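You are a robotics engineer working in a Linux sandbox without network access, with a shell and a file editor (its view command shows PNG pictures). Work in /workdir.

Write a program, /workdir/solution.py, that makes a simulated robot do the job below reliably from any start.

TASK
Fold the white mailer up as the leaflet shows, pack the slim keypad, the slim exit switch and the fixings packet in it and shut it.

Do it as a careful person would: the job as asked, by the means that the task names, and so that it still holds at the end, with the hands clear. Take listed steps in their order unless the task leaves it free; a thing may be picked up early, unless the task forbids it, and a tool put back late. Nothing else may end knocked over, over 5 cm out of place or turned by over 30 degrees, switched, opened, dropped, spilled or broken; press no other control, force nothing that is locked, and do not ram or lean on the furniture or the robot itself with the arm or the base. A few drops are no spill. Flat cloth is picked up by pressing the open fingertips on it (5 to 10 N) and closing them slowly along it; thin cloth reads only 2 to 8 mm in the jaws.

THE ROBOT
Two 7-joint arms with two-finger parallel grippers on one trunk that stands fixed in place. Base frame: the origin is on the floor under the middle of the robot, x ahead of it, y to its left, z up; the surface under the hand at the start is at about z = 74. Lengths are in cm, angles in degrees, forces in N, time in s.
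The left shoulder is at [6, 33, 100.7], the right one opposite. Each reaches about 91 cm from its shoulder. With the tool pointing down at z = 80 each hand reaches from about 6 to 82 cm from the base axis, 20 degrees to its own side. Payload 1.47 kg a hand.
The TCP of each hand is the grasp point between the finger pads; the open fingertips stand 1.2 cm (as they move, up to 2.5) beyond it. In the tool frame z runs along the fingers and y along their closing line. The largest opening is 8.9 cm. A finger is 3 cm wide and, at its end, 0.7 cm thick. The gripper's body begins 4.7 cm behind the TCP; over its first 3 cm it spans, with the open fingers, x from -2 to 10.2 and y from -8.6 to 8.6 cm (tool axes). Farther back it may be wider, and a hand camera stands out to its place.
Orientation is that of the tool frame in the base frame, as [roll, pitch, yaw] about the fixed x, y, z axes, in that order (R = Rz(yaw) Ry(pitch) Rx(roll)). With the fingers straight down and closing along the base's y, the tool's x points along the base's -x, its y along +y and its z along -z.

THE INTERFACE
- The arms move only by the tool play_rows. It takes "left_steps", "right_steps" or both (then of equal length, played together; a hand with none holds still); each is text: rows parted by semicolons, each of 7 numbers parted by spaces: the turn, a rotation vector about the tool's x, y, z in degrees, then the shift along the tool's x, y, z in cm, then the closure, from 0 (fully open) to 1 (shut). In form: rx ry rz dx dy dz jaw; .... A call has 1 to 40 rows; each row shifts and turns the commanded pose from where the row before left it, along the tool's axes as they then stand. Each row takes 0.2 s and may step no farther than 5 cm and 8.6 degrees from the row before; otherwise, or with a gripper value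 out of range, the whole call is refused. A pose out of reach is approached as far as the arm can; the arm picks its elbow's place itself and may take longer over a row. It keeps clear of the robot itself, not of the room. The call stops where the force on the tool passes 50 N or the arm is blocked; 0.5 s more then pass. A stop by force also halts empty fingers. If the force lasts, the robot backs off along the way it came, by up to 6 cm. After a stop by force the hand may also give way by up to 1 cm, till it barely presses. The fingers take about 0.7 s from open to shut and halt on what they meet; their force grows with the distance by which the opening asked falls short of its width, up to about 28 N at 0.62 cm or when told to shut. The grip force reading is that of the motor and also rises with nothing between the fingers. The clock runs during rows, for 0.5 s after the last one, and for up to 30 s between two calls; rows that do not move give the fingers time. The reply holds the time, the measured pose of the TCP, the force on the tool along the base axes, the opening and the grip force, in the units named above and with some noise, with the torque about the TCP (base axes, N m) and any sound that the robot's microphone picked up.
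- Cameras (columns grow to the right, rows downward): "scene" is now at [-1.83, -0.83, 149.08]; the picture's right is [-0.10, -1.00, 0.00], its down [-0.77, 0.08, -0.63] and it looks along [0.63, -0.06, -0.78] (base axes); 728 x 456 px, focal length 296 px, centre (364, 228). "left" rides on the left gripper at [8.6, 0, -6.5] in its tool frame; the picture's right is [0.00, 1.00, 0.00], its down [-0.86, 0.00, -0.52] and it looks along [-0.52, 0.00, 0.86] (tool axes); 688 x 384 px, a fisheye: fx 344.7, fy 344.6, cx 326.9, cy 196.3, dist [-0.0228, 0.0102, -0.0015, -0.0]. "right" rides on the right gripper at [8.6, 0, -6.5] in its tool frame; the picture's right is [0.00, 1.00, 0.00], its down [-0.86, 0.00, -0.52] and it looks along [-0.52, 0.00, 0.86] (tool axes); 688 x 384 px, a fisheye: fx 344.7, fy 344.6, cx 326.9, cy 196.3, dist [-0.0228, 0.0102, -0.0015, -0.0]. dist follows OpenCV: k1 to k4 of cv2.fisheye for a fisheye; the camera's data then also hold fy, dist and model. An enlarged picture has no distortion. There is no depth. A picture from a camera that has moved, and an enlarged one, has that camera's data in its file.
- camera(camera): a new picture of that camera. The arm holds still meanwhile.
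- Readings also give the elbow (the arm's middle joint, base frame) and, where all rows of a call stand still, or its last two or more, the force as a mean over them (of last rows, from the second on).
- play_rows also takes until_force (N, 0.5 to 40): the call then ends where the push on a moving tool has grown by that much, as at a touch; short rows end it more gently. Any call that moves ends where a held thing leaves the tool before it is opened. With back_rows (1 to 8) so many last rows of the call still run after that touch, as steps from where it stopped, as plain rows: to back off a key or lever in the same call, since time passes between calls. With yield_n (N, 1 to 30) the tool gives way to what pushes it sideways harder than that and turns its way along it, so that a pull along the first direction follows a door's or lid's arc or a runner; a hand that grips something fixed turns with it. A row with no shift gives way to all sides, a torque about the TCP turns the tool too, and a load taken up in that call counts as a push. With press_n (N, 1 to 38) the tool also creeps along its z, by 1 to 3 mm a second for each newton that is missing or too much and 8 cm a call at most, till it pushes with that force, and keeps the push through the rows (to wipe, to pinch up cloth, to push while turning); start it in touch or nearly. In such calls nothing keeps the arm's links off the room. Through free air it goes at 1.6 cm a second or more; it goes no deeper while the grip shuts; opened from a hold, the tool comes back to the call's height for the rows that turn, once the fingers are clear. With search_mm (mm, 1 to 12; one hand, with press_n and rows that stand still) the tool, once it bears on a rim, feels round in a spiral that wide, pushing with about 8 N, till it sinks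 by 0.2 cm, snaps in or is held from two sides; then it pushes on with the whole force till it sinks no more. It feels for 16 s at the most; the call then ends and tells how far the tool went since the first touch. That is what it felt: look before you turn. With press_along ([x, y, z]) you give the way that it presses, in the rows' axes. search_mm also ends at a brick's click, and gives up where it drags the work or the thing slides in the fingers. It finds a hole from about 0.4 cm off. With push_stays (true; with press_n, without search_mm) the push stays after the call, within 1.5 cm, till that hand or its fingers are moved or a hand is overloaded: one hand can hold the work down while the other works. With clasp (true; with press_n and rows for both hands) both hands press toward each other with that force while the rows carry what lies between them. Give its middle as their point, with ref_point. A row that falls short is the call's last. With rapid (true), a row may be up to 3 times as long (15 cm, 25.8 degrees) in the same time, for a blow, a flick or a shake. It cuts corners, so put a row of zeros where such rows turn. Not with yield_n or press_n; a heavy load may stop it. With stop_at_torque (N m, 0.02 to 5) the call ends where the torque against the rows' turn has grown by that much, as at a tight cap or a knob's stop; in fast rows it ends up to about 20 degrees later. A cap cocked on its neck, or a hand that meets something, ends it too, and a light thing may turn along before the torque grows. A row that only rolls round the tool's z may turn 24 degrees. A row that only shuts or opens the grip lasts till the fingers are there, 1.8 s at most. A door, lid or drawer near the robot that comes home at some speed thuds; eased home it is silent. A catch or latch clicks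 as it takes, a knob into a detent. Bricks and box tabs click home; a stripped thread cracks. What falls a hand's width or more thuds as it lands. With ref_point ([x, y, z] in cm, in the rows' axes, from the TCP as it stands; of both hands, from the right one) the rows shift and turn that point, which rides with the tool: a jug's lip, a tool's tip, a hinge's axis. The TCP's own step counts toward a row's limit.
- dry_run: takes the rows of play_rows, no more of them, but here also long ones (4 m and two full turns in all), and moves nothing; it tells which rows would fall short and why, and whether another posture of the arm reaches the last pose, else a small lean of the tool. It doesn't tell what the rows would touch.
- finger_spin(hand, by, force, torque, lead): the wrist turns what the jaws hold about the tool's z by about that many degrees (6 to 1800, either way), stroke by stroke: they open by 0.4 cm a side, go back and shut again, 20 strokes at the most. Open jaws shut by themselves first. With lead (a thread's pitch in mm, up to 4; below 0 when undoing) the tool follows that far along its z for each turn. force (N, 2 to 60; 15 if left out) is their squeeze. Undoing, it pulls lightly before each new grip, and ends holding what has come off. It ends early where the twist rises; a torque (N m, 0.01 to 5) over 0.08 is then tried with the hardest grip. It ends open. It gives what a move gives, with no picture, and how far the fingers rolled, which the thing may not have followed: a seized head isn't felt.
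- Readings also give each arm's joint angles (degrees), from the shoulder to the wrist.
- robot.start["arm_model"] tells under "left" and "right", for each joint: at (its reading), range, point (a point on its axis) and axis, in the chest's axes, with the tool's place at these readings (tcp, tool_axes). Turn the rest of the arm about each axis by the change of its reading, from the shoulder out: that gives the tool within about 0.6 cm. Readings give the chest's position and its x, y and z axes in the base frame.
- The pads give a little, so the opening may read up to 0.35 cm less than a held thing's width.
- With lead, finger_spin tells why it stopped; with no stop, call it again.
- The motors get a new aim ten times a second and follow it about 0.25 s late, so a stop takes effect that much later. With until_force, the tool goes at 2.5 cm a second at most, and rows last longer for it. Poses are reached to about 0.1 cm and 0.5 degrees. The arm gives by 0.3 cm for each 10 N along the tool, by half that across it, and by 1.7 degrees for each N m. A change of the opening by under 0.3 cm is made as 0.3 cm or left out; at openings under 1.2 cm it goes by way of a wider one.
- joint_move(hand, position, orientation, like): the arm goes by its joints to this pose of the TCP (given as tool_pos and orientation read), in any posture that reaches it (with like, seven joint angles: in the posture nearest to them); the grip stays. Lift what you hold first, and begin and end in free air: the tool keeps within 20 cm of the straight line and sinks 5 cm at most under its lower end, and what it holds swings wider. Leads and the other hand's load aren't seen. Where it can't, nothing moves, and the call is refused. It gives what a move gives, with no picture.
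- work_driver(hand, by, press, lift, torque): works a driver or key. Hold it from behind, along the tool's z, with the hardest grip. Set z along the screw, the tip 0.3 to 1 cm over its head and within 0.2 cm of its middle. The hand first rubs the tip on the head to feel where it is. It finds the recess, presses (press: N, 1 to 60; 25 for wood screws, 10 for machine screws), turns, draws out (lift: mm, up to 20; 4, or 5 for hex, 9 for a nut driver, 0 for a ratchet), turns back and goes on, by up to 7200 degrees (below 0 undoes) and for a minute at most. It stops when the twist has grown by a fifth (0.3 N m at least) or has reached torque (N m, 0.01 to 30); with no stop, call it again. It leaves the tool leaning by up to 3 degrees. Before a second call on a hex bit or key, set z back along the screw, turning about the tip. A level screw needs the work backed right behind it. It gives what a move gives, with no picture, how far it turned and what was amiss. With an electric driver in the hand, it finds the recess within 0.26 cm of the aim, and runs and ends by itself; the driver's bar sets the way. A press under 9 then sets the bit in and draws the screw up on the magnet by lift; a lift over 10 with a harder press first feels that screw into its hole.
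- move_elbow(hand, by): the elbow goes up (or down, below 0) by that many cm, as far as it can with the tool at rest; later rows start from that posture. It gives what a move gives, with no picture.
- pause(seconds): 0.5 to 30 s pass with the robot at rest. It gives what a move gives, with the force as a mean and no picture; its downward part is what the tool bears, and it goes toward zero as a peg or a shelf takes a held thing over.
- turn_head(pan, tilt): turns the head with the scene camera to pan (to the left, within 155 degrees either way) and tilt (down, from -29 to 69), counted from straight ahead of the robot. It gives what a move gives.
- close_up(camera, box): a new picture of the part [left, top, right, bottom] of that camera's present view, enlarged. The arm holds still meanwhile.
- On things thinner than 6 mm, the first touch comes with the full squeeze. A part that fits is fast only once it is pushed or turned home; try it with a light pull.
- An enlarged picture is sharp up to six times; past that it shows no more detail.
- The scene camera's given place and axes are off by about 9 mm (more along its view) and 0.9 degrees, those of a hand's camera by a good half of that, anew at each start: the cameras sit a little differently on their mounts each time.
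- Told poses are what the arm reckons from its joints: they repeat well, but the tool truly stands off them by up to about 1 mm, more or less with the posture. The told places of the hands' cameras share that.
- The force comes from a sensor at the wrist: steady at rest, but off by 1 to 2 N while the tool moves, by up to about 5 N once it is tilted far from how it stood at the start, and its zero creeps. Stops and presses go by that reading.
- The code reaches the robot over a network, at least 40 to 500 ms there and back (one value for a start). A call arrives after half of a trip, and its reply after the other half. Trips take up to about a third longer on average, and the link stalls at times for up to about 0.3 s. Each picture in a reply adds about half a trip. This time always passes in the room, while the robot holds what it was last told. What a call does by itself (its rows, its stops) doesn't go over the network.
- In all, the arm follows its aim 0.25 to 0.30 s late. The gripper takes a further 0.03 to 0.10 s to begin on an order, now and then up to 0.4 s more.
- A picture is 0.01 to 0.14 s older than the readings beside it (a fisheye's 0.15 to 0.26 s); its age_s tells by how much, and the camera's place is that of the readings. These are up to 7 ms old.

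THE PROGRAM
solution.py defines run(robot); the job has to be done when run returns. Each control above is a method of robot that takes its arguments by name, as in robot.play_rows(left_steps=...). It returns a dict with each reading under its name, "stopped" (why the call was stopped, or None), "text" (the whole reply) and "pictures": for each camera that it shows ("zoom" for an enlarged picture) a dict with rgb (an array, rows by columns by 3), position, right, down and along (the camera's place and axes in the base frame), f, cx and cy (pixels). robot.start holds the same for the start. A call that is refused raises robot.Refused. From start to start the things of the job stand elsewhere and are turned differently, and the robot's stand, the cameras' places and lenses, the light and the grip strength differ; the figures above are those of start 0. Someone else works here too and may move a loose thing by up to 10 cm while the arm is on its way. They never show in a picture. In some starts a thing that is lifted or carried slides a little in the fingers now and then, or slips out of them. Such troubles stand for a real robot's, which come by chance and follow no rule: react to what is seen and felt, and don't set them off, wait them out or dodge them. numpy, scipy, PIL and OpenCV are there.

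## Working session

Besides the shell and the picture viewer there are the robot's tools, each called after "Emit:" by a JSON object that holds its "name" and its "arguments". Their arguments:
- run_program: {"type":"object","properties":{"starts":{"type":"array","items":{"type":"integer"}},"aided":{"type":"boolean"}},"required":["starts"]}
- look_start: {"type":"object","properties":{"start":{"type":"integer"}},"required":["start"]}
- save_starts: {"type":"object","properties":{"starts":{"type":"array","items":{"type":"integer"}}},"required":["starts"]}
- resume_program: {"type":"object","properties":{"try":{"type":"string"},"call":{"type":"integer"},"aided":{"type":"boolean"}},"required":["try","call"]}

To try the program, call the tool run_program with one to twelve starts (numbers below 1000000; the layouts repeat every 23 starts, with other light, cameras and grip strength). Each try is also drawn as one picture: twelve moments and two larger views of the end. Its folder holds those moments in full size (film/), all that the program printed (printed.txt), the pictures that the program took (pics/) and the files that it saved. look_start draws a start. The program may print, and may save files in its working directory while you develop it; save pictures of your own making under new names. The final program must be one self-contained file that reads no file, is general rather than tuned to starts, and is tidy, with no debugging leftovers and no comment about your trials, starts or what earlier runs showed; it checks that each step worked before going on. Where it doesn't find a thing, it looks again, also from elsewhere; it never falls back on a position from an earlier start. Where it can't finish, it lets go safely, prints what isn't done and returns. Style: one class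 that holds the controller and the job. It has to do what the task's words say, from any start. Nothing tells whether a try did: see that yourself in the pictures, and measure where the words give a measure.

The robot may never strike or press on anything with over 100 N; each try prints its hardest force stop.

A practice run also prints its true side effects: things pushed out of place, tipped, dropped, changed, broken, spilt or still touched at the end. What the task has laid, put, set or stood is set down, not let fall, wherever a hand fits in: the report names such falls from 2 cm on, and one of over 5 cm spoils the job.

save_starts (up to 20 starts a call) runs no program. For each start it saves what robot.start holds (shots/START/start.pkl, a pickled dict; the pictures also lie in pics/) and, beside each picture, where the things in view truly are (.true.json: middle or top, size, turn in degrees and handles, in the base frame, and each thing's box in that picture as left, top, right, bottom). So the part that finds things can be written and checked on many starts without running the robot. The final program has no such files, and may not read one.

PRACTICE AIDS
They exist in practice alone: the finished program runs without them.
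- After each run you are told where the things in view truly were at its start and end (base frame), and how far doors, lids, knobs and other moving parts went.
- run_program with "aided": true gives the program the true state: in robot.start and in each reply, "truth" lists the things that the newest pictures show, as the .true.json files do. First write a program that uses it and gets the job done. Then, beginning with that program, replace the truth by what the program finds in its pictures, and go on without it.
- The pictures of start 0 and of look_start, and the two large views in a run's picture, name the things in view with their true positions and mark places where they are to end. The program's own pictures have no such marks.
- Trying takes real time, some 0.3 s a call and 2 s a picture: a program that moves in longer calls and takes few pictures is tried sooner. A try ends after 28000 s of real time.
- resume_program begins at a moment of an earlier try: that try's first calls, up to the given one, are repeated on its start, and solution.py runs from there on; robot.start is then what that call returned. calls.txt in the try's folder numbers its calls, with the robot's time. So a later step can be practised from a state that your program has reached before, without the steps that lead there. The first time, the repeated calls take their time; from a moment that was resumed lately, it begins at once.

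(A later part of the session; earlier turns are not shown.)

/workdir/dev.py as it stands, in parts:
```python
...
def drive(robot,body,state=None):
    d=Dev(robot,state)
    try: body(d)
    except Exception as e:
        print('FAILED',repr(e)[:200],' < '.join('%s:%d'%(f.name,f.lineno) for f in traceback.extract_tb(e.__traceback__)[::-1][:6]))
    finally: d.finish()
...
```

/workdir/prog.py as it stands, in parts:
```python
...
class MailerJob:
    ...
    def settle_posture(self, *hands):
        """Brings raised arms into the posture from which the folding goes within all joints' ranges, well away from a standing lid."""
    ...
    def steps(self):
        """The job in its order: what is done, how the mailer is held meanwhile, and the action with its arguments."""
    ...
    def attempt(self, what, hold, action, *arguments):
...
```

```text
truly, at the start (base frame, cm): white mailer middle [59.6, 6.7, 74.1], turned 152.0 degrees; slim keypad middle [53.7, 33.2, 74.8], turned 67.0 degrees; white mailer inside top [59.4, 6.3, 74.3], turned 152.0 degrees; slim exit switch middle [67.8, -34.1, 74.8], turned -136.0 degrees; fixings packet middle [53.1, -31.2, 74.8], turned -163.0 degrees; white mailer left lid wing middle [61.3, -14.9, 74.1], turned to 0.0 degrees (shut 90.0, open 0.0); white mailer tuck flap middle [47.1, -17.2, 74.1], turned to -0.0 degrees (shut 90.0, open 0.0); white mailer lid middle [51.2, -9.5, 74.1], turned to -0.0 degrees (shut 90.0, open 0.0); white mailer right inner wall middle [41.8, 16.0, 74.1], turned to 0.0 degrees (shut 90.0, open 0.0); white mailer right wall top middle [44.7, 14.4, 74.1], turned to 0.0 degrees (shut 90.0, open 0.0); white mailer right outer wall middle [47.7, 12.9, 74.1], turned to 0.0 degrees (shut 90.0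, open 0.0); white mailer right front ear middle [52.5, 20.6, 74.1], turned to -0.0 degrees (shut 90.0, open 0.0); white mailer left back ear middle [66.7, -7.3, 74.1], turned to 0.0 degrees (shut 90.0, open 0.0); white mailer right back ear middle [44.1, 4.5, 74.1], turned to 0.0 degrees (shut 90.0, open 0.0); white mailer back wall middle [55.3, -1.5, 74.1], turned to -0.0 degrees (shut 90.0, open 0.0); white mailer right lid wing middle [40.9, -4.3, 74.1], turned to 0.0 degrees (shut 90.0, open 0.0)
truly, at the end (base frame, cm): white mailer middle [44.5, -6.2, 74.1], turned -95.0 degrees; slim keypad middle [45.6, 0.0, 75.1], turned -96.0 degrees; fixings packet middle [44.8, -6.1, 75.1], turned -96.0 degrees; white mailer right wall top middle [43.6, -16.1, 80.2], turned to 92.8 degrees (shut 90.0, open 0.0); white mailer right lid wing middle [43.6, -15.4, 77.8], turned to 89.0 degrees (shut 90.0, open 0.0); white mailer right outer wall middle [43.5, -16.5, 77.2], turned to 89.6 degrees (shut 90.0, open 0.0); white mailer right inner wall middle [43.6, -15.8, 77.2], turned to 86.5 degrees (shut 90.0, open 0.0); white mailer right back ear middle [46.9, -16.4, 77.0], turned to 89.6 degrees (shut 90.0, open 0.0); white mailer lid middle [44.5, -6.2, 80.0], turned to 90.8 degrees (shut 90.0, open 0.0); white mailer left wall top middle [45.4, 3.8, 80.2], turned to 93.9 degrees (shut 90.0, open 0.0); white mailer front wall middle [38.3, -5.6, 77.2], turned to 89.2 degrees (shut 90.0, open 0.0); white mailer tuck flap middle [38.6, -5.6, 77.1], turned to 88.8 degrees (shut 90.0, open 0.0); white mailer left outer wall middle [45.4, 4.1, 77.2], turned to 89.6 degrees (shut 90.0, open 0.0); white mailer back wall middle [50.5, -6.7, 77.2], turned to 91.2 degrees (shut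 90.0, open 0.0); white mailer left lid wing middle [45.3, 3.0, 77.8], turned to 89.0 degrees (shut 90.0, open 0.0); white mailer left inner wall middle [45.3, 3.4, 77.2], turned to 85.4 degrees (shut 90.0, open 0.0)
truly, parts that move: white mailer left lid wing turns from 90 (shut) to 0 (open) degrees: 0 at the start, 0 to 150.9 on the way, 89 at the end; white mailer tuck flap turns from 90 (shut) to 0 (open) degrees: -0 at the start, -54.9 to 140 on the way, 88.8 at the end; white mailer lid turns from 90 (shut) to 0 (open) degrees: -0 at the start, -57.5 to 91 on the way, 90.8 at the end; white mailer right inner wall turns from 90 (shut) to 0 (open) degrees: 0 at the start, 0 to 108 on the way, 86.5 at the end; white mailer right wall top turns from 90 (shut) to 0 (open) degrees: 0 at the start, 0 to 99.2 on the way, 92.8 at the end; white mailer right outer wall turns from 90 (shut) to 0 (open) degrees: 0 at the start, 0 to 90.4 on the way, 89.6 at the end; white mailer right front ear turns from 90 (shut) to 0 (open) degrees: -0 at the start, -0 to 144.4 on the way, 89.5 at the end; white mailer left back ear turns from 90 (shut) to 0 (open) degrees: 0 at the start, -4.2 to 143.5 on the way, 89.6 at the end
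The mailer is folded, packed and shut.

start 109: the program ran to its end; ended at 1021 s after 417 calls; force stops 0; side effects: none; picture: runs/068_start109/film.png
truly, at the start (base frame, cm): white mailer middle [47.4, 4.5, 74.1], turned -79.0 degrees; slim keypad middle [57.8, 43.3, 74.8], turned 155.0 degrees; white mailer inside top [47.8, 4.5, 74.3], turned -79.0 degrees; slim exit switch middle [51.4, -23.8, 74.8], turned -44.0 degrees; fixings packet middle [79.6, -8.2, 74.8], turned 61.0 degrees; white mailer left inner wall middle [43.7, 24.2, 74.1], turned to 0.0 degrees (shut 90.0, open 0.0); white mailer left wall top middle [44.3, 21.0, 74.1], turned to 0.0 degrees (shut 90.0, open 0.0); white mailer left back ear middle [54.0, 18.7, 74.1], turned to 0.0 degrees (shut 90.0, open 0.0); white mailer left outer wall middle [44.9, 17.6, 74.1], turned to 0.0 degrees (shut 90.0, open 0.0); white mailer right front ear middle [40.9, -9.7, 74.1], turned to -0.0 degrees (shut 90.0, open 0.0); white mailer right wall top middle [50.5, -12.0, 74.1], turned to 0.0 degrees (shut 90.0, open 0.0); white mailer right outer wall middle [49.9, -8.7, 74.1], turned to 0.0 degrees (shut 90.0, open 0.0); white mailer right inner wall middle [51.2, -15.3, 74.1], turned to 0.0 degrees (shut 90.0, open 0.0); white mailer left lid wing middle [63.3, 19.1, 74.1], turned to 0.0 degrees (shut 90.0, open 0.0); white mailer left front ear middle [36.1, 15.3, 74.1], turned to -0.0 degrees (shut 90.0, open 0.0); white mailer right back ear middle [58.7, -6.4, 74.1], turned to 0.0 degrees (shut 90.0, open 0.0)
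truly, at the end (base frame, cm): white mailer middle [44.6, -7.7, 74.1], turned -92.0 degrees; slim keypad middle [45.5, -2.3, 75.1], turned 88.0 degrees; white mailer right wall top middle [44.1, -17.7, 80.3], turned to 88.3 degrees (shut 90.0, open 0.0); white mailer right lid wing middle [44.2, -16.9, 77.8], turned to 89.0 degrees (shut 90.0, open 0.0); white mailer right outer wall middle [44.1, -18.1, 77.2], turned to 89.5 degrees (shut 90.0, open 0.0); white mailer right inner wall middle [44.2, -17.3, 77.3], turned to 91.0 degrees (shut 90.0, open 0.0); white mailer right back ear middle [47.5, -17.9, 77.0], turned to 89.6 degrees (shut 90.0, open 0.0); white mailer lid middle [44.6, -7.7, 80.0], turned to 90.7 degrees (shut 90.0, open 0.0); white mailer left wall top middle [45.0, 2.3, 80.2], turned to 92.8 degrees (shut 90.0, open 0.0); white mailer front wall middle [38.4, -7.5, 77.2], turned to 89.1 degrees (shut 90.0, open 0.0); white mailer tuck flap middle [38.7, -7.5, 77.1], turned to 88.9 degrees (shut 90.0, open 0.0); white mailer left outer wall middle [45.0, 2.6, 77.2], turned to 89.6 degrees (shut 90.0, open 0.0); white mailer left lid wing middle [45.0, 1.5, 77.8], turned to 89.0 degrees (shut 90.0, open 0.0); white mailer back wall middle [50.6, -8.0, 77.2], turned to 91.2 degrees (shut 90.0, open 0.0); white mailer left inner wall middle [45.0, 1.9, 77.2], turned to 86.5 degrees (shut 90.0, open 0.0)
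truly, parts that move: white mailer left inner wall turns from 90 (shut) to 0 (open) degrees: 0 at the start, 0 to 105.4 on the way, 86.5 at the end; white mailer left wall top turns from 90 (shut) to 0 (open) degrees: 0 at the start, -0.1 to 99.3 on the way, 92.8 at the end; white mailer left back ear turns from 90 (shut) to 0 (open) degrees: 0 at the start, -4.3 to 144.3 on the way, 89.8 at the end; white mailer left outer wall turns from 90 (shut) to 0 (open) degrees: 0 at the start, -3.1 to 90.5 on the way, 89.6 at the end; white mailer right front ear turns from 90 (shut) to 0 (open) degrees: -0 at the start, -0 to 143.3 on the way, 89.5 at the end; white mailer right wall top turns from 90 (shut) to 0 (open) degrees: 0 at the start, 0 to 91.8 on the way, 88.3 at the end; white mailer right outer wall turns from 90 (shut) to 0 (open) degrees: 0 at the start, 0 to 90.5 on the way, 89.5 at the end; white mailer right inner wall turns from 90 (shut) to 0 (open) degrees: 0 at the start, 0 to 109.7 on the way, 91 at the end
The mailer is folded, packed and shut.

start 110: the program ran to its end; ended at 1202 s after 424 calls; force stops 0; side effects: none; picture: runs/068_start110/film.png
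truly, at the start (base frame, cm): white mailer middle [59.5, 8.7, 74.1], turned -131.0 degrees; slim keypad middle [58.5, 36.7, 74.8], turned 10.0 degrees; white mailer inside top [59.8, 8.4, 74.3], turned -131.0 degrees; slim exit switch middle [59.2, -20.4, 74.8], turned 3.0 degrees; fixings packet middle [71.0, -24.8, 74.8], turned -177.0 degrees; white mailer front wall middle [52.5, 14.7, 74.1], turned to 0.0 degrees (shut 90.0, open 0.0); white mailer left front ear middle [60.9, 24.2, 74.1], turned to -0.0 degrees (shut 90.0, open 0.0); white mailer right inner wall middle [46.3, -6.5, 74.1], turned to 0.0 degrees (shut 90.0, open 0.0); white mailer right wall top middle [48.4, -4.0, 74.1], turned to 0.0 degrees (shut 90.0, open 0.0); white mailer right outer wall middle [50.7, -1.5, 74.1], turned to 0.0 degrees (shut 90.0, open 0.0); white mailer right back ear middle [58.0, -6.9, 74.1], turned to 0.0 degrees (shut 90.0, open 0.0); white mailer right front ear middle [44.3, 5.0, 74.1], turned to -0.0 degrees (shut 90.0, open 0.0); white mailer left outer wall middle [68.2, 18.8, 74.1], turned to 0.0 degrees (shut 90.0, open 0.0); white mailer left wall top middle [70.5, 21.3, 74.1], turned to 0.0 degrees (shut 90.0, open 0.0); white mailer right lid wing middle [65.8, -12.0, 74.1], turned to 0.0 degrees (shut 90.0, open 0.0); white mailer left inner wall middle [72.6, 23.9, 74.1], turned to 0.0 degrees (shut 90.0, open 0.0)
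truly, at the end (base frame, cm): white mailer middle [44.7, -7.5, 74.1], turned -92.0 degrees; slim keypad middle [45.6, -1.4, 75.1], turned -92.0 degrees; white mailer right wall top middle [44.3, -17.5, 80.2], turned to 91.5 degrees (shut 90.0, open 0.0); white mailer right lid wing middle [44.4, -16.8, 77.8], turned to 89.0 degrees (shut 90.0, open 0.0); white mailer right outer wall middle [44.3, -17.9, 77.2], turned to 89.6 degrees (shut 90.0, open 0.0); white mailer right inner wall middle [44.3, -17.2, 77.2], turned to 87.9 degrees (shut 90.0, open 0.0); white mailer right back ear middle [47.7, -17.7, 77.0], turned to 89.6 degrees (shut 90.0, open 0.0); white mailer lid middle [44.8, -7.5, 80.0], turned to 90.8 degrees (shut 90.0, open 0.0); white mailer left wall top middle [45.1, 2.5, 80.2], turned to 92.9 degrees (shut 90.0, open 0.0); white mailer front wall middle [38.5, -7.3, 77.2], turned to 89.2 degrees (shut 90.0, open 0.0); white mailer tuck flap middle [38.8, -7.3, 77.1], turned to 88.8 degrees (shut 90.0, open 0.0); white mailer left outer wall middle [45.2, 2.8, 77.2], turned to 89.6 degrees (shut 90.0, open 0.0); white mailer back wall middle [50.8, -7.8, 77.2], turned to 91.2 degrees (shut 90.0, open 0.0); white mailer left lid wing middle [45.1, 1.7, 77.8], turned to 89.0 degrees (shut 90.0, open 0.0); white mailer left inner wall middle [45.1, 2.1, 77.2], turned to 86.4 degrees (shut 90.0, open 0.0)
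truly, parts that move: white mailer front wall turns from 90 (shut) to 0 (open) degrees: 0 at the start, 0 to 131.1 on the way, 89.2 at the end; white mailer left front ear turns from 90 (shut) to 0 (open) degrees: -0 at the start, -0 to 145.3 on the way, 89.8 at the end; white mailer right inner wall turns from 90 (shut) to 0 (open) degrees: 0 at the start, 0 to 108.3 on the way, 87.9 at the end; white mailer right wall top turns from 90 (shut) to 0 (open) degrees: 0 at the start, 0 to 98.9 on the way, 91.5 at the end; white mailer right outer wall turns from 90 (shut) to 0 (open) degrees: 0 at the start, 0 to 90.4 on the way, 89.6 at the end; white mailer right back ear turns from 90 (shut) to 0 (open) degrees: 0 at the start, -1.3 to 142.6 on the way, 89.6 at the end; white mailer right front ear turns from 90 (shut) to 0 (open) degrees: -0 at the start, -0 to 145.9 on the way, 89.5 at the end; white mailer left outer wall turns from 90 (shut) to 0 (open) degrees: 0 at the start, -2.2 to 90.5 on the way, 89.6 at the end
The mailer is folded, packed and shut.

start 111: the program ran to its end; ended at 1078 s after 433 calls; force stops 0; side effects: none; picture: runs/068_start111/film.png
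truly, at the start (base frame, cm): white mailer middle [59.2, 21.8, 74.1], turned -175.0 degrees; slim keypad middle [71.5, 46.5, 74.8], turned 103.0 degrees; white mailer inside top [59.3, 21.4, 74.3], turned -175.0 degrees; slim exit switch middle [65.2, -23.3, 74.8], turned -98.0 degrees; fixings packet middle [50.9, -35.5, 74.8], turned 1.0 degrees; white mailer right wall top middle [42.5, 20.5, 74.1], turned to 0.0 degrees (shut 90.0, open 0.0); white mailer right inner wall middle [39.2, 20.2, 74.1], turned to 0.0 degrees (shut 90.0, open 0.0); white mailer right outer wall middle [45.9, 20.8, 74.1], turned to 0.0 degrees (shut 90.0, open 0.0); white mailer right front ear middle [45.8, 29.8, 74.1], turned to -0.0 degrees (shut 90.0, open 0.0); white mailer right lid wing middle [49.3, 2.6, 74.1], turned to 0.0 degrees (shut 90.0, open 0.0); white mailer right back ear middle [47.3, 11.8, 74.1], turned to 0.0 degrees (shut 90.0, open 0.0); white mailer front wall middle [58.5, 31.0, 74.1], turned to 0.0 degrees (shut 90.0, open 0.0); white mailer tuck flap middle [61.4, -5.0, 74.1], turned to -0.0 degrees (shut 90.0, open 0.0); white mailer back wall middle [60.0, 12.7, 74.1], turned to -0.0 degrees (shut 90.0, open 0.0); white mailer lid middle [60.7, 3.7, 74.1], turned to -0.0 degrees (shut 90.0, open 0.0)
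truly, at the end (base frame, cm): white mailer middle [44.4, -5.8, 74.1], turned -93.0 degrees; slim keypad middle [44.9, -0.1, 75.1], turned 87.0 degrees; fixings packet middle [44.9, -5.8, 75.1], turned 87.0 degrees; white mailer right wall top middle [43.9, -15.8, 80.2], turned to 93.1 degrees (shut 90.0, open 0.0); white mailer right lid wing middle [43.9, -15.0, 77.8], turned to 89.0 degrees (shut 90.0, open 0.0); white mailer right outer wall middle [43.9, -16.1, 77.2], turned to 89.6 degrees (shut 90.0, open 0.0); white mailer right inner wall middle [44.0, -15.4, 77.2], turned to 86.2 degrees (shut 90.0, open 0.0); white mailer right back ear middle [47.3, -15.9, 77.0], turned to 89.6 degrees (shut 90.0, open 0.0); white mailer lid middle [44.4, -5.8, 80.1], turned to 90.3 degrees (shut 90.0, open 0.0); white mailer left wall top middle [44.9, 4.2, 80.2], turned to 92.9 degrees (shut 90.0, open 0.0); white mailer tuck flap middle [38.5, -5.5, 77.2], turned to 89.3 degrees (shut 90.0, open 0.0); white mailer front wall middle [38.2, -5.5, 77.2], turned to 89.1 degrees (shut 90.0, open 0.0); white mailer left outer wall middle [44.9, 4.6, 77.2], turned to 89.6 degrees (shut 90.0, open 0.0); white mailer back wall middle [50.5, -6.1, 77.2], turned to 91.2 degrees (shut 90.0, open 0.0); white mailer left lid wing middle [44.8, 3.5, 77.8], turned to 89.0 degrees (shut 90.0, open 0.0); white mailer left inner wall middle [44.9, 3.8, 77.2], turned to 86.5 degrees (shut 90.0, open 0.0)
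truly, parts that move: white mailer right wall top turns from 90 (shut) to 0 (open) degrees: 0 at the start, -0.1 to 98.8 on the way, 93.1 at the end; white mailer right inner wall turns from 90 (shut) to 0 (open) degrees: 0 at the start, 0 to 101.3 on the way, 86.2 at the end; white mailer right outer wall turns from 90 (shut) to 0 (open) degrees: 0 at the start, 0 to 90.4 on the way, 89.6 at the end; white mailer right front ear turns from 90 (shut) to 0 (open) degrees: -0 at the start, -0 to 143.9 on the way, 89.5 at the end; white mailer right lid wing turns from 90 (shut) to 0 (open) degrees: 0 at the start, -1.5 to 150.9 on the way, 89 at the end; white mailer right back ear turns from 90 (shut) to 0 (open) degrees: 0 at the start, -1.2 to 142.4 on the way, 89.6 at the end; white mailer front wall turns from 90 (shut) to 0 (open) degrees: 0 at the start, 0 to 131.1 on the way, 89.1 at the end; white mailer tuck flap turns from 90 (shut) to 0 (open) degrees: -0 at the start, -54.2 to 139.6 on the way, 89.3 at the end
The mailer is folded, packed and shut.
```

```bash
cd /workdir && ls runs/068_start105 runs/068_start105/pics | head -30; sed -n 1,400p runs/068_start105/calls.txt | cut -c1-170 | sed -n 85,175p
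```

```text
runs/068_start105:
calls.txt
film
film.png
pics
printed.txt
solution.py

runs/068_start105/pics:
000_left.json
000_left.png
000_right.json
000_right.png
000_scene.json
000_scene.png
008_zoom.json
008_zoom.png
010_zoom.json
010_zoom.png
014_right.json
014_right.png
027_zoom.json
027_zoom.png
030_zoom.json
030_zoom.png
034_right.json
034_right.png
053_scene.json
053_scene.png
055_zoom.json
85 168.4 s camera
86 170.5 s play_rows
87 171.7 s pause
88 171.8 s camera
89 177.7 s play_rows
90 178.9 s pause
91 179.1 s camera
92 182.3 s play_rows
93 183.5 s pause
94 183.6 s camera
95 192.6 s play_rows
96 195.3 s play_rows
97 196.5 s pause
98 196.7 s camera
99 198.9 s play_rows
100 200.1 s pause
101 200.3 s camera
102 206.1 s play_rows
103 207.3 s pause
104 207.4 s camera
105 210.8 s play_rows
106 211.9 s pause
107 212.1 s camera
108 221.3 s play_rows
109 223.3 s play_rows
110 223.4 s close_up
111 227.2 s play_rows
112 227.4 s close_up
113 230.4 s play_rows
114 235.0 s joint_move
115 237.0 s play_rows
116 242.5 s joint_move
117 251.2 s play_rows
118 252.1 s play_rows
119 261.0 s play_rows
120 261.2 s close_up
121 263.2 s play_rows
122 264.8 s play_rows
123 266.1 s play_rows
124 266.2 s close_up
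125 267.8 s play_rows
126 269.5 s play_rows
127 271.8 s play_rows
128 272.9 s play_rows
129 275.4 s play_rows
130 284.5 s play_rows
131 286.2 s play_rows
132 295.8 s joint_move
133 304.5 s play_rows
134 306.2 s play_rows
135 309.9 s joint_move
136 312.8 s play_rows
137 315.5 s play_rows
138 317.4 s play_rows
139 317.6 s close_up
140 321.4 s play_rows
141 321.6 s close_up
142 324.4 s play_rows
143 325.3 s joint_move
144 327.4 s play_rows
145 328.4 s joint_move
146 337.1 s play_rows
147 338.0 s play_rows
148 346.7 s play_rows
149 346.9 s close_up
150 348.9 s play_rows
151 350.4 s play_rows
152 351.7 s play_rows
153 351.9 s close_up
154 354.0 s play_rows
155 355.5 s play_rows
156 357.8 s play_rows
157 359.1 s play_rows
158 361.4 s play_rows
159 371.1 s play_rows
160 372.8 s play_rows
161 376.5 s joint_move
162 385.3 s play_rows
163 387.2 s play_rows
164 391.1 s joint_move
165 394.0 s play_rows
166 396.9 s play_rows
167 398.8 s play_rows
168 399.0 s close_up
169 402.8 s play_rows
170 403.0 s close_up
171 405.8 s play_rows
172 406.7 s joint_move
173 408.8 s play_rows
174 409.7 s joint_move
175 418.4 s play_rows
```

View /workdir/runs/068_start105/film.png

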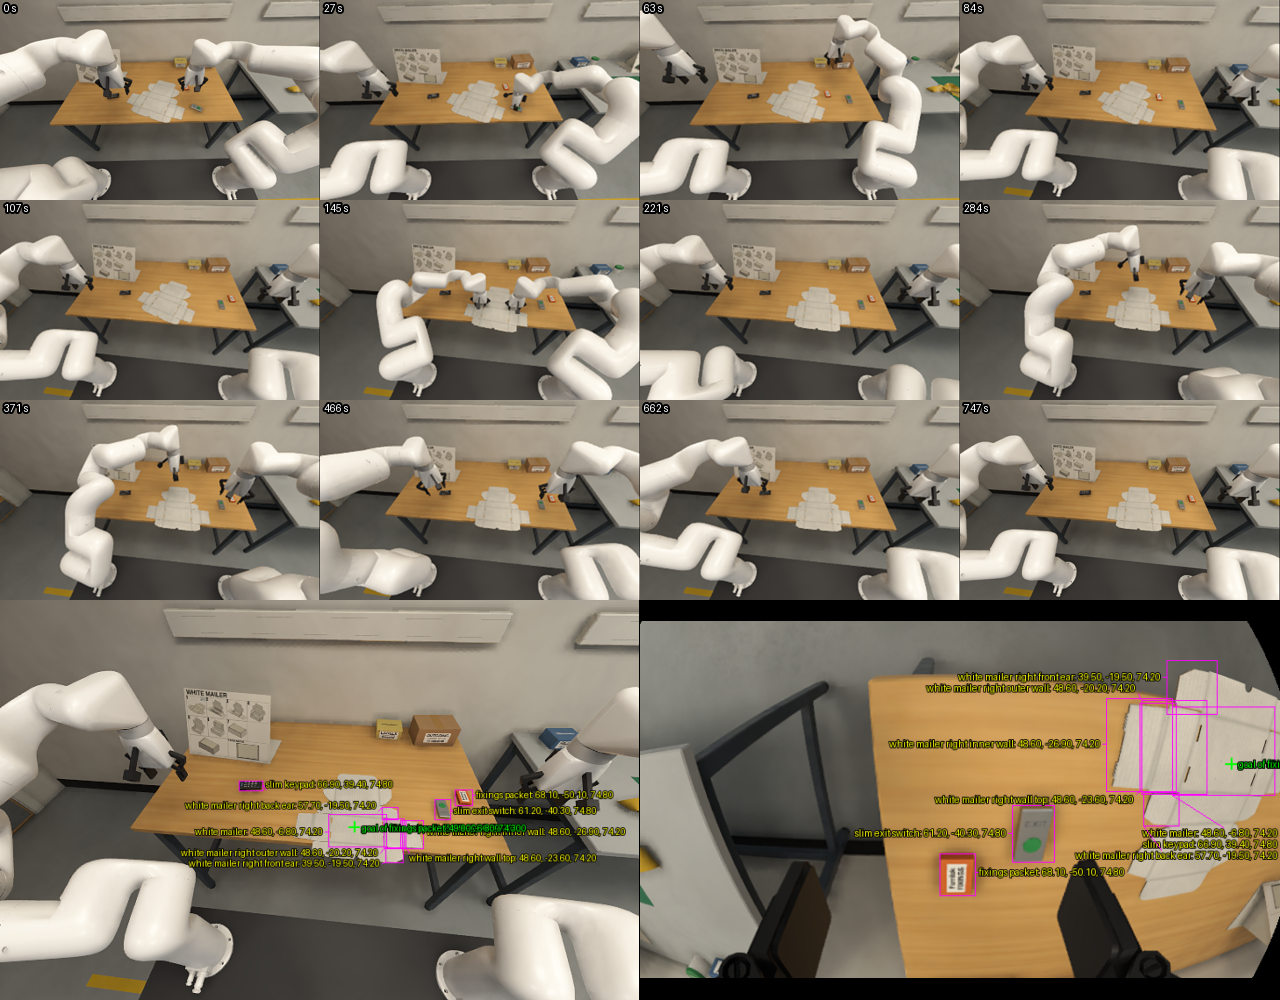

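```bash
cd /workdir && cat > solution.py <<'E'
import sys; sys.path.insert(0,'/workdir')
from dev import *
import prog
prog.TRIES=2
def body(d):
    d.settle_posture('left','right')
    for st in d.steps()[:2]:
        if not d.attempt(*st): return
def run(robot): drive(robot,body)
E
```

```text
(no output)
```

Emit:
{"name": "run_program", "arguments": {"starts": [105,128,107], "aided": true}}

```text
start 105: the program ran to its end; ended at 394 s after 168 calls; force stops 0; side effects: none; picture: runs/069_start105/film.png
truly, at the start (base frame, cm): white mailer middle [56.5, 3.9, 74.1], turned -113.0 degrees; slim keypad middle [66.9, 39.4, 74.8], turned 9.0 degrees; white mailer inside top [56.9, 3.8, 74.3], turned -113.0 degrees; slim exit switch middle [52.6, -28.5, 74.8], turned -33.0 degrees; fixings packet middle [76.0, -23.6, 74.8], turned 97.0 degrees; white mailer right inner wall middle [48.8, -14.6, 74.1], turned to 0.0 degrees (shut 90.0, open 0.0); white mailer right wall top middle [50.1, -11.6, 74.1], turned to 0.0 degrees (shut 90.0, open 0.0); white mailer right outer wall middle [51.4, -8.4, 74.1], turned to 0.0 degrees (shut 90.0, open 0.0); white mailer right back ear middle [60.0, -11.3, 74.1], turned to 0.0 degrees (shut 90.0, open 0.0); white mailer right front ear middle [43.3, -4.3, 74.1], turned to -0.0 degrees (shut 90.0, open 0.0); white mailer right lid wing middle [69.1, -13.7, 74.1], turned to 0.0 degrees (shut 90.0, open 0.0); white mailer left front ear middle [53.0, 19.2, 74.1], turned to -0.0 degrees (shut 90.0, open 0.0); white mailer back wall middle [65.0, 0.4, 74.1], turned to -0.0 degrees (shut 90.0, open 0.0); white mailer front wall middle [48.0, 7.5, 74.1], turned to 0.0 degrees (shut 90.0, open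 0.0); white mailer lid middle [73.4, -3.0, 74.1], turned to -0.0 degrees (shut 90.0, open 0.0); white mailer left outer wall middle [61.7, 16.3, 74.1], turned to 0.0 degrees (shut 90.0, open 0.0)
truly, at the end (base frame, cm): white mailer middle [48.7, -6.0, 74.2], turned -91.0 degrees; slim keypad middle [66.9, 39.4, 74.8], turned 9.0 degrees; white mailer inside top [49.1, -6.0, 74.3], turned -91.0 degrees; slim exit switch middle [61.1, -40.3, 74.8], turned 90.0 degrees; fixings packet middle [68.8, -50.3, 74.8], turned 90.0 degrees; white mailer right inner wall middle [48.2, -26.1, 74.2], turned to 0.0 degrees (shut 90.0, open 0.0); white mailer right wall top middle [48.3, -22.8, 74.2], turned to -0.0 degrees (shut 90.0, open 0.0); white mailer right outer wall middle [48.4, -19.4, 74.2], turned to 0.0 degrees (shut 90.0, open 0.0); white mailer right front ear middle [39.3, -18.5, 74.2], turned to 0.0 degrees (shut 90.0, open 0.0); white mailer right back ear middle [57.5, -19.0, 74.2], turned to 0.0 degrees (shut 90.0, open 0.0)
truly, parts that move: white mailer right inner wall turns from 90 (shut) to 0 (open) degrees: 0 at the start, 0 to 0 on the way, 0 at the end; white mailer right wall top turns from 90 (shut) to 0 (open) degrees: 0 at the start, 0 to 0 on the way, -0 at the end; white mailer right outer wall turns from 90 (shut) to 0 (open) degrees: 0 at the start, 0 to 0 on the way, 0 at the end; white mailer right back ear turns from 90 (shut) to 0 (open) degrees: 0 at the start, 0 to 0 on the way, 0 at the end; white mailer right front ear turns from 90 (shut) to 0 (open) degrees: -0 at the start, -0 to -0 on the way, 0 at the end; white mailer right lid wing turns from 90 (shut) to 0 (open) degrees: 0 at the start, 0 to 0.1 on the way, 0.1 at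 the end; white mailer left front ear turns from 90 (shut) to 0 (open) degrees: -0 at the start, -0 to -0 on the way, 0 at the end; white mailer back wall turns from 90 (shut) to 0 (open) degrees: -0 at the start, -0 to -0 on the way, -0 at the end
Setback in laying out the blank: the thing has slipped from the fingers.
Setback in raising the back wall: a pose is out of reach.
While drawing back: a pose is out of reach.
While drawing back: a pose is out of reach.
Setback in raising the back wall: a pose is out of reach.
While drawing back: a pose is out of reach.
While drawing back: a pose is out of reach.

start 128: the program ran to its end; ended at 375 s after 138 calls; force stops 0; side effects: none; picture: runs/069_start128/film.png
truly, at the start (base frame, cm): white mailer middle [56.5, 3.9, 74.1], turned -113.0 degrees; slim keypad middle [66.9, 39.4, 74.8], turned 9.0 degrees; white mailer inside top [56.9, 3.8, 74.3], turned -113.0 degrees; slim exit switch middle [52.6, -28.5, 74.8], turned -33.0 degrees; fixings packet middle [76.0, -23.6, 74.8], turned 97.0 degrees; white mailer left front ear middle [53.0, 19.2, 74.1], turned to -0.0 degrees (shut 90.0, open 0.0); white mailer front wall middle [48.0, 7.5, 74.1], turned to 0.0 degrees (shut 90.0, open 0.0); white mailer right inner wall middle [48.8, -14.6, 74.1], turned to 0.0 degrees (shut 90.0, open 0.0); white mailer right wall top middle [50.1, -11.6, 74.1], turned to 0.0 degrees (shut 90.0, open 0.0); white mailer right outer wall middle [51.4, -8.4, 74.1], turned to 0.0 degrees (shut 90.0, open 0.0); white mailer left outer wall middle [61.7, 16.3, 74.1], turned to 0.0 degrees (shut 90.0, open 0.0); white mailer right front ear middle [43.3, -4.3, 74.1], turned to -0.0 degrees (shut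 90.0, open 0.0); white mailer left wall top middle [62.9, 19.5, 74.1], turned to 0.0 degrees (shut 90.0, open 0.0); white mailer left inner wall middle [64.2, 22.5, 74.1], turned to 0.0 degrees (shut 90.0, open 0.0); white mailer right back ear middle [60.0, -11.3, 74.1], turned to 0.0 degrees (shut 90.0, open 0.0); white mailer left back ear middle [69.8, 12.2, 74.1], turned to 0.0 degrees (shut 90.0, open 0.0)
truly, at the end (base frame, cm): white mailer middle [48.1, -6.9, 74.1], turned -92.0 degrees; slim keypad middle [66.9, 39.4, 74.8], turned 9.0 degrees; white mailer inside top [48.5, -7.0, 74.3], turned -92.0 degrees; slim exit switch middle [60.5, -40.4, 74.8], turned 90.0 degrees; white mailer left front ear middle [39.6, 6.1, 74.2], turned to 0.0 degrees (shut 90.0, open 0.0); white mailer left wall top middle [48.8, 9.8, 74.2], turned to 0.2 degrees (shut 90.0, open 0.0); white mailer left inner wall middle [48.9, 13.2, 74.2], turned to 0.3 degrees (shut 90.0, open 0.0); white mailer left outer wall middle [48.6, 6.4, 74.2], turned to 0.0 degrees (shut 90.0, open 0.0); white mailer left lid wing middle [56.8, 4.2, 86.2], turned to 0.0 degrees (shut 90.0, open 0.0); white mailer right inner wall middle [47.3, -27.0, 74.3], turned to 0.0 degrees (shut 90.0, open 0.0); white mailer left back ear middle [55.4, 5.5, 77.0], turned to -1.3 degrees (shut 90.0, open 0.0); white mailer right wall top middle [47.4, -23.7, 74.2], turned to 0.1 degrees (shut 90.0, open 0.0); white mailer right lid wing middle [55.9, -18.7, 86.2], turned to 0.0 degrees (shut 90.0, open 0.0); white mailer right outer wall middle [47.6, -20.3, 74.2], turned to 0.8 degrees (shut 90.0, open 0.0); white mailer right front ear middle [38.5, -19.3, 74.2], turned to 0.0 degrees (shut 90.0, open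 0.0); white mailer right back ear middle [54.3, -19.9, 77.0], turned to -1.3 degrees (shut 90.0, open 0.0)
truly, parts that move: white mailer left front ear turns from 90 (shut) to 0 (open) degrees: -0 at the start, -0 to -0 on the way, 0 at the end; white mailer front wall turns from 90 (shut) to 0 (open) degrees: 0 at the start, 0 to 0 on the way, 0 at the end; white mailer right inner wall turns from 90 (shut) to 0 (open) degrees: 0 at the start, 0 to 0 on the way, 0 at the end; white mailer right wall top turns from 90 (shut) to 0 (open) degrees: 0 at the start, 0 to 0.1 on the way, 0.1 at the end; white mailer right outer wall turns from 90 (shut) to 0 (open) degrees: 0 at the start, 0 to 0.8 on the way, 0.8 at the end; white mailer left outer wall turns from 90 (shut) to 0 (open) degrees: 0 at the start, -4.1 to 0 on the way, 0 at the end; white mailer right front ear turns from 90 (shut) to 0 (open) degrees: -0 at the start, -0 to -0 on the way, 0 at the end; white mailer left wall top turns from 90 (shut) to 0 (open) degrees: 0 at the start, -0.1 to 1.2 on the way, 0.2 at the end

start 107: the program ran to its end; ended at 301 s after 132 calls; force stops 0; side effects: none; picture: runs/069_start107/film.png
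truly, at the start (base frame, cm): white mailer middle [56.8, -1.1, 74.1], turned -119.0 degrees; slim keypad middle [69.3, 35.6, 74.8], turned 148.0 degrees; white mailer inside top [57.2, -1.3, 74.3], turned -119.0 degrees; slim exit switch middle [68.1, -32.3, 74.8], turned 52.0 degrees; fixings packet middle [54.1, -36.7, 74.8], turned 67.0 degrees; white mailer front wall middle [48.8, 3.3, 74.1], turned to 0.0 degrees (shut 90.0, open 0.0); white mailer left front ear middle [55.0, 14.4, 74.1], turned to -0.0 degrees (shut 90.0, open 0.0); white mailer right inner wall middle [47.2, -18.8, 74.1], turned to 0.0 degrees (shut 90.0, open 0.0); white mailer right wall top middle [48.8, -15.9, 74.1], turned to 0.0 degrees (shut 90.0, open 0.0); white mailer right back ear middle [58.7, -16.7, 74.1], turned to 0.0 degrees (shut 90.0, open 0.0); white mailer right outer wall middle [50.4, -12.9, 74.1], turned to 0.0 degrees (shut 90.0, open 0.0); white mailer left outer wall middle [63.3, 10.6, 74.1], turned to 0.0 degrees (shut 90.0, open 0.0); white mailer right front ear middle [42.8, -8.0, 74.1], turned to -0.0 degrees (shut 90.0, open 0.0); white mailer right lid wing middle [67.4, -20.0, 74.1], turned to 0.0 degrees (shut 90.0, open 0.0); white mailer left wall top middle [64.9, 13.6, 74.1], turned to 0.0 degrees (shut 90.0, open 0.0); white mailer left inner wall middle [66.5, 16.5, 74.1], turned to 0.0 degrees (shut 90.0, open 0.0)
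truly, at the end (base frame, cm): white mailer middle [48.0, -8.3, 74.2], turned -92.0 degrees; slim keypad middle [69.3, 35.6, 74.8], turned 148.0 degrees; white mailer inside top [48.4, -8.3, 74.3], turned -92.0 degrees; slim exit switch middle [67.4, -40.3, 74.8], turned 90.0 degrees; fixings packet middle [58.5, -46.6, 74.8], turned 90.0 degrees; white mailer left front ear middle [39.3, 4.7, 74.2], turned to 0.0 degrees (shut 90.0, open 0.0); white mailer left wall top middle [48.5, 8.5, 74.2], turned to 0.1 degrees (shut 90.0, open 0.0); white mailer left inner wall middle [48.6, 11.8, 74.2], turned to 0.1 degrees (shut 90.0, open 0.0); white mailer left outer wall middle [48.4, 5.1, 74.2], turned to -0.1 degrees (shut 90.0, open 0.0); white mailer left lid wing middle [56.5, 2.9, 86.2], turned to 0.0 degrees (shut 90.0, open 0.0); white mailer right inner wall middle [47.4, -28.4, 74.3], turned to 0.0 degrees (shut 90.0, open 0.0); white mailer left back ear middle [55.1, 4.2, 77.0], turned to -1.2 degrees (shut 90.0, open 0.0); white mailer right lid wing middle [55.9, -20.0, 86.2], turned to 0.0 degrees (shut 90.0, open 0.0); white mailer right wall top middle [47.5, -25.1, 74.2], turned to 0.1 degrees (shut 90.0, open 0.0); white mailer right outer wall middle [47.6, -21.7, 74.2], turned to 0.6 degrees (shut 90.0, open 0.0); white mailer right back ear middle [54.3, -21.2, 77.0], turned to -1.2 degrees (shut 90.0, open 0.0)
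truly, parts that move: white mailer front wall turns from 90 (shut) to 0 (open) degrees: 0 at the start, 0 to 0 on the way, 0 at the end; white mailer left front ear turns from 90 (shut) to 0 (open) degrees: -0 at the start, -0 to -0 on the way, 0 at the end; white mailer right inner wall turns from 90 (shut) to 0 (open) degrees: 0 at the start, 0 to 0 on the way, 0 at the end; white mailer right wall top turns from 90 (shut) to 0 (open) degrees: 0 at the start, 0 to 0.1 on the way, 0.1 at the end; white mailer right back ear turns from 90 (shut) to 0 (open) degrees: 0 at the start, -1.2 to 0 on the way, -1.2 at the end; white mailer right outer wall turns from 90 (shut) to 0 (open) degrees: 0 at the start, 0 to 0.6 on the way, 0.6 at the end; white mailer left outer wall turns from 90 (shut) to 0 (open) degrees: 0 at the start, -2.5 to 0 on the way, -0.1 at the end; white mailer right front ear turns from 90 (shut) to 0 (open) degrees: -0 at the start, -0 to -0 on the way, 0 at the end
```

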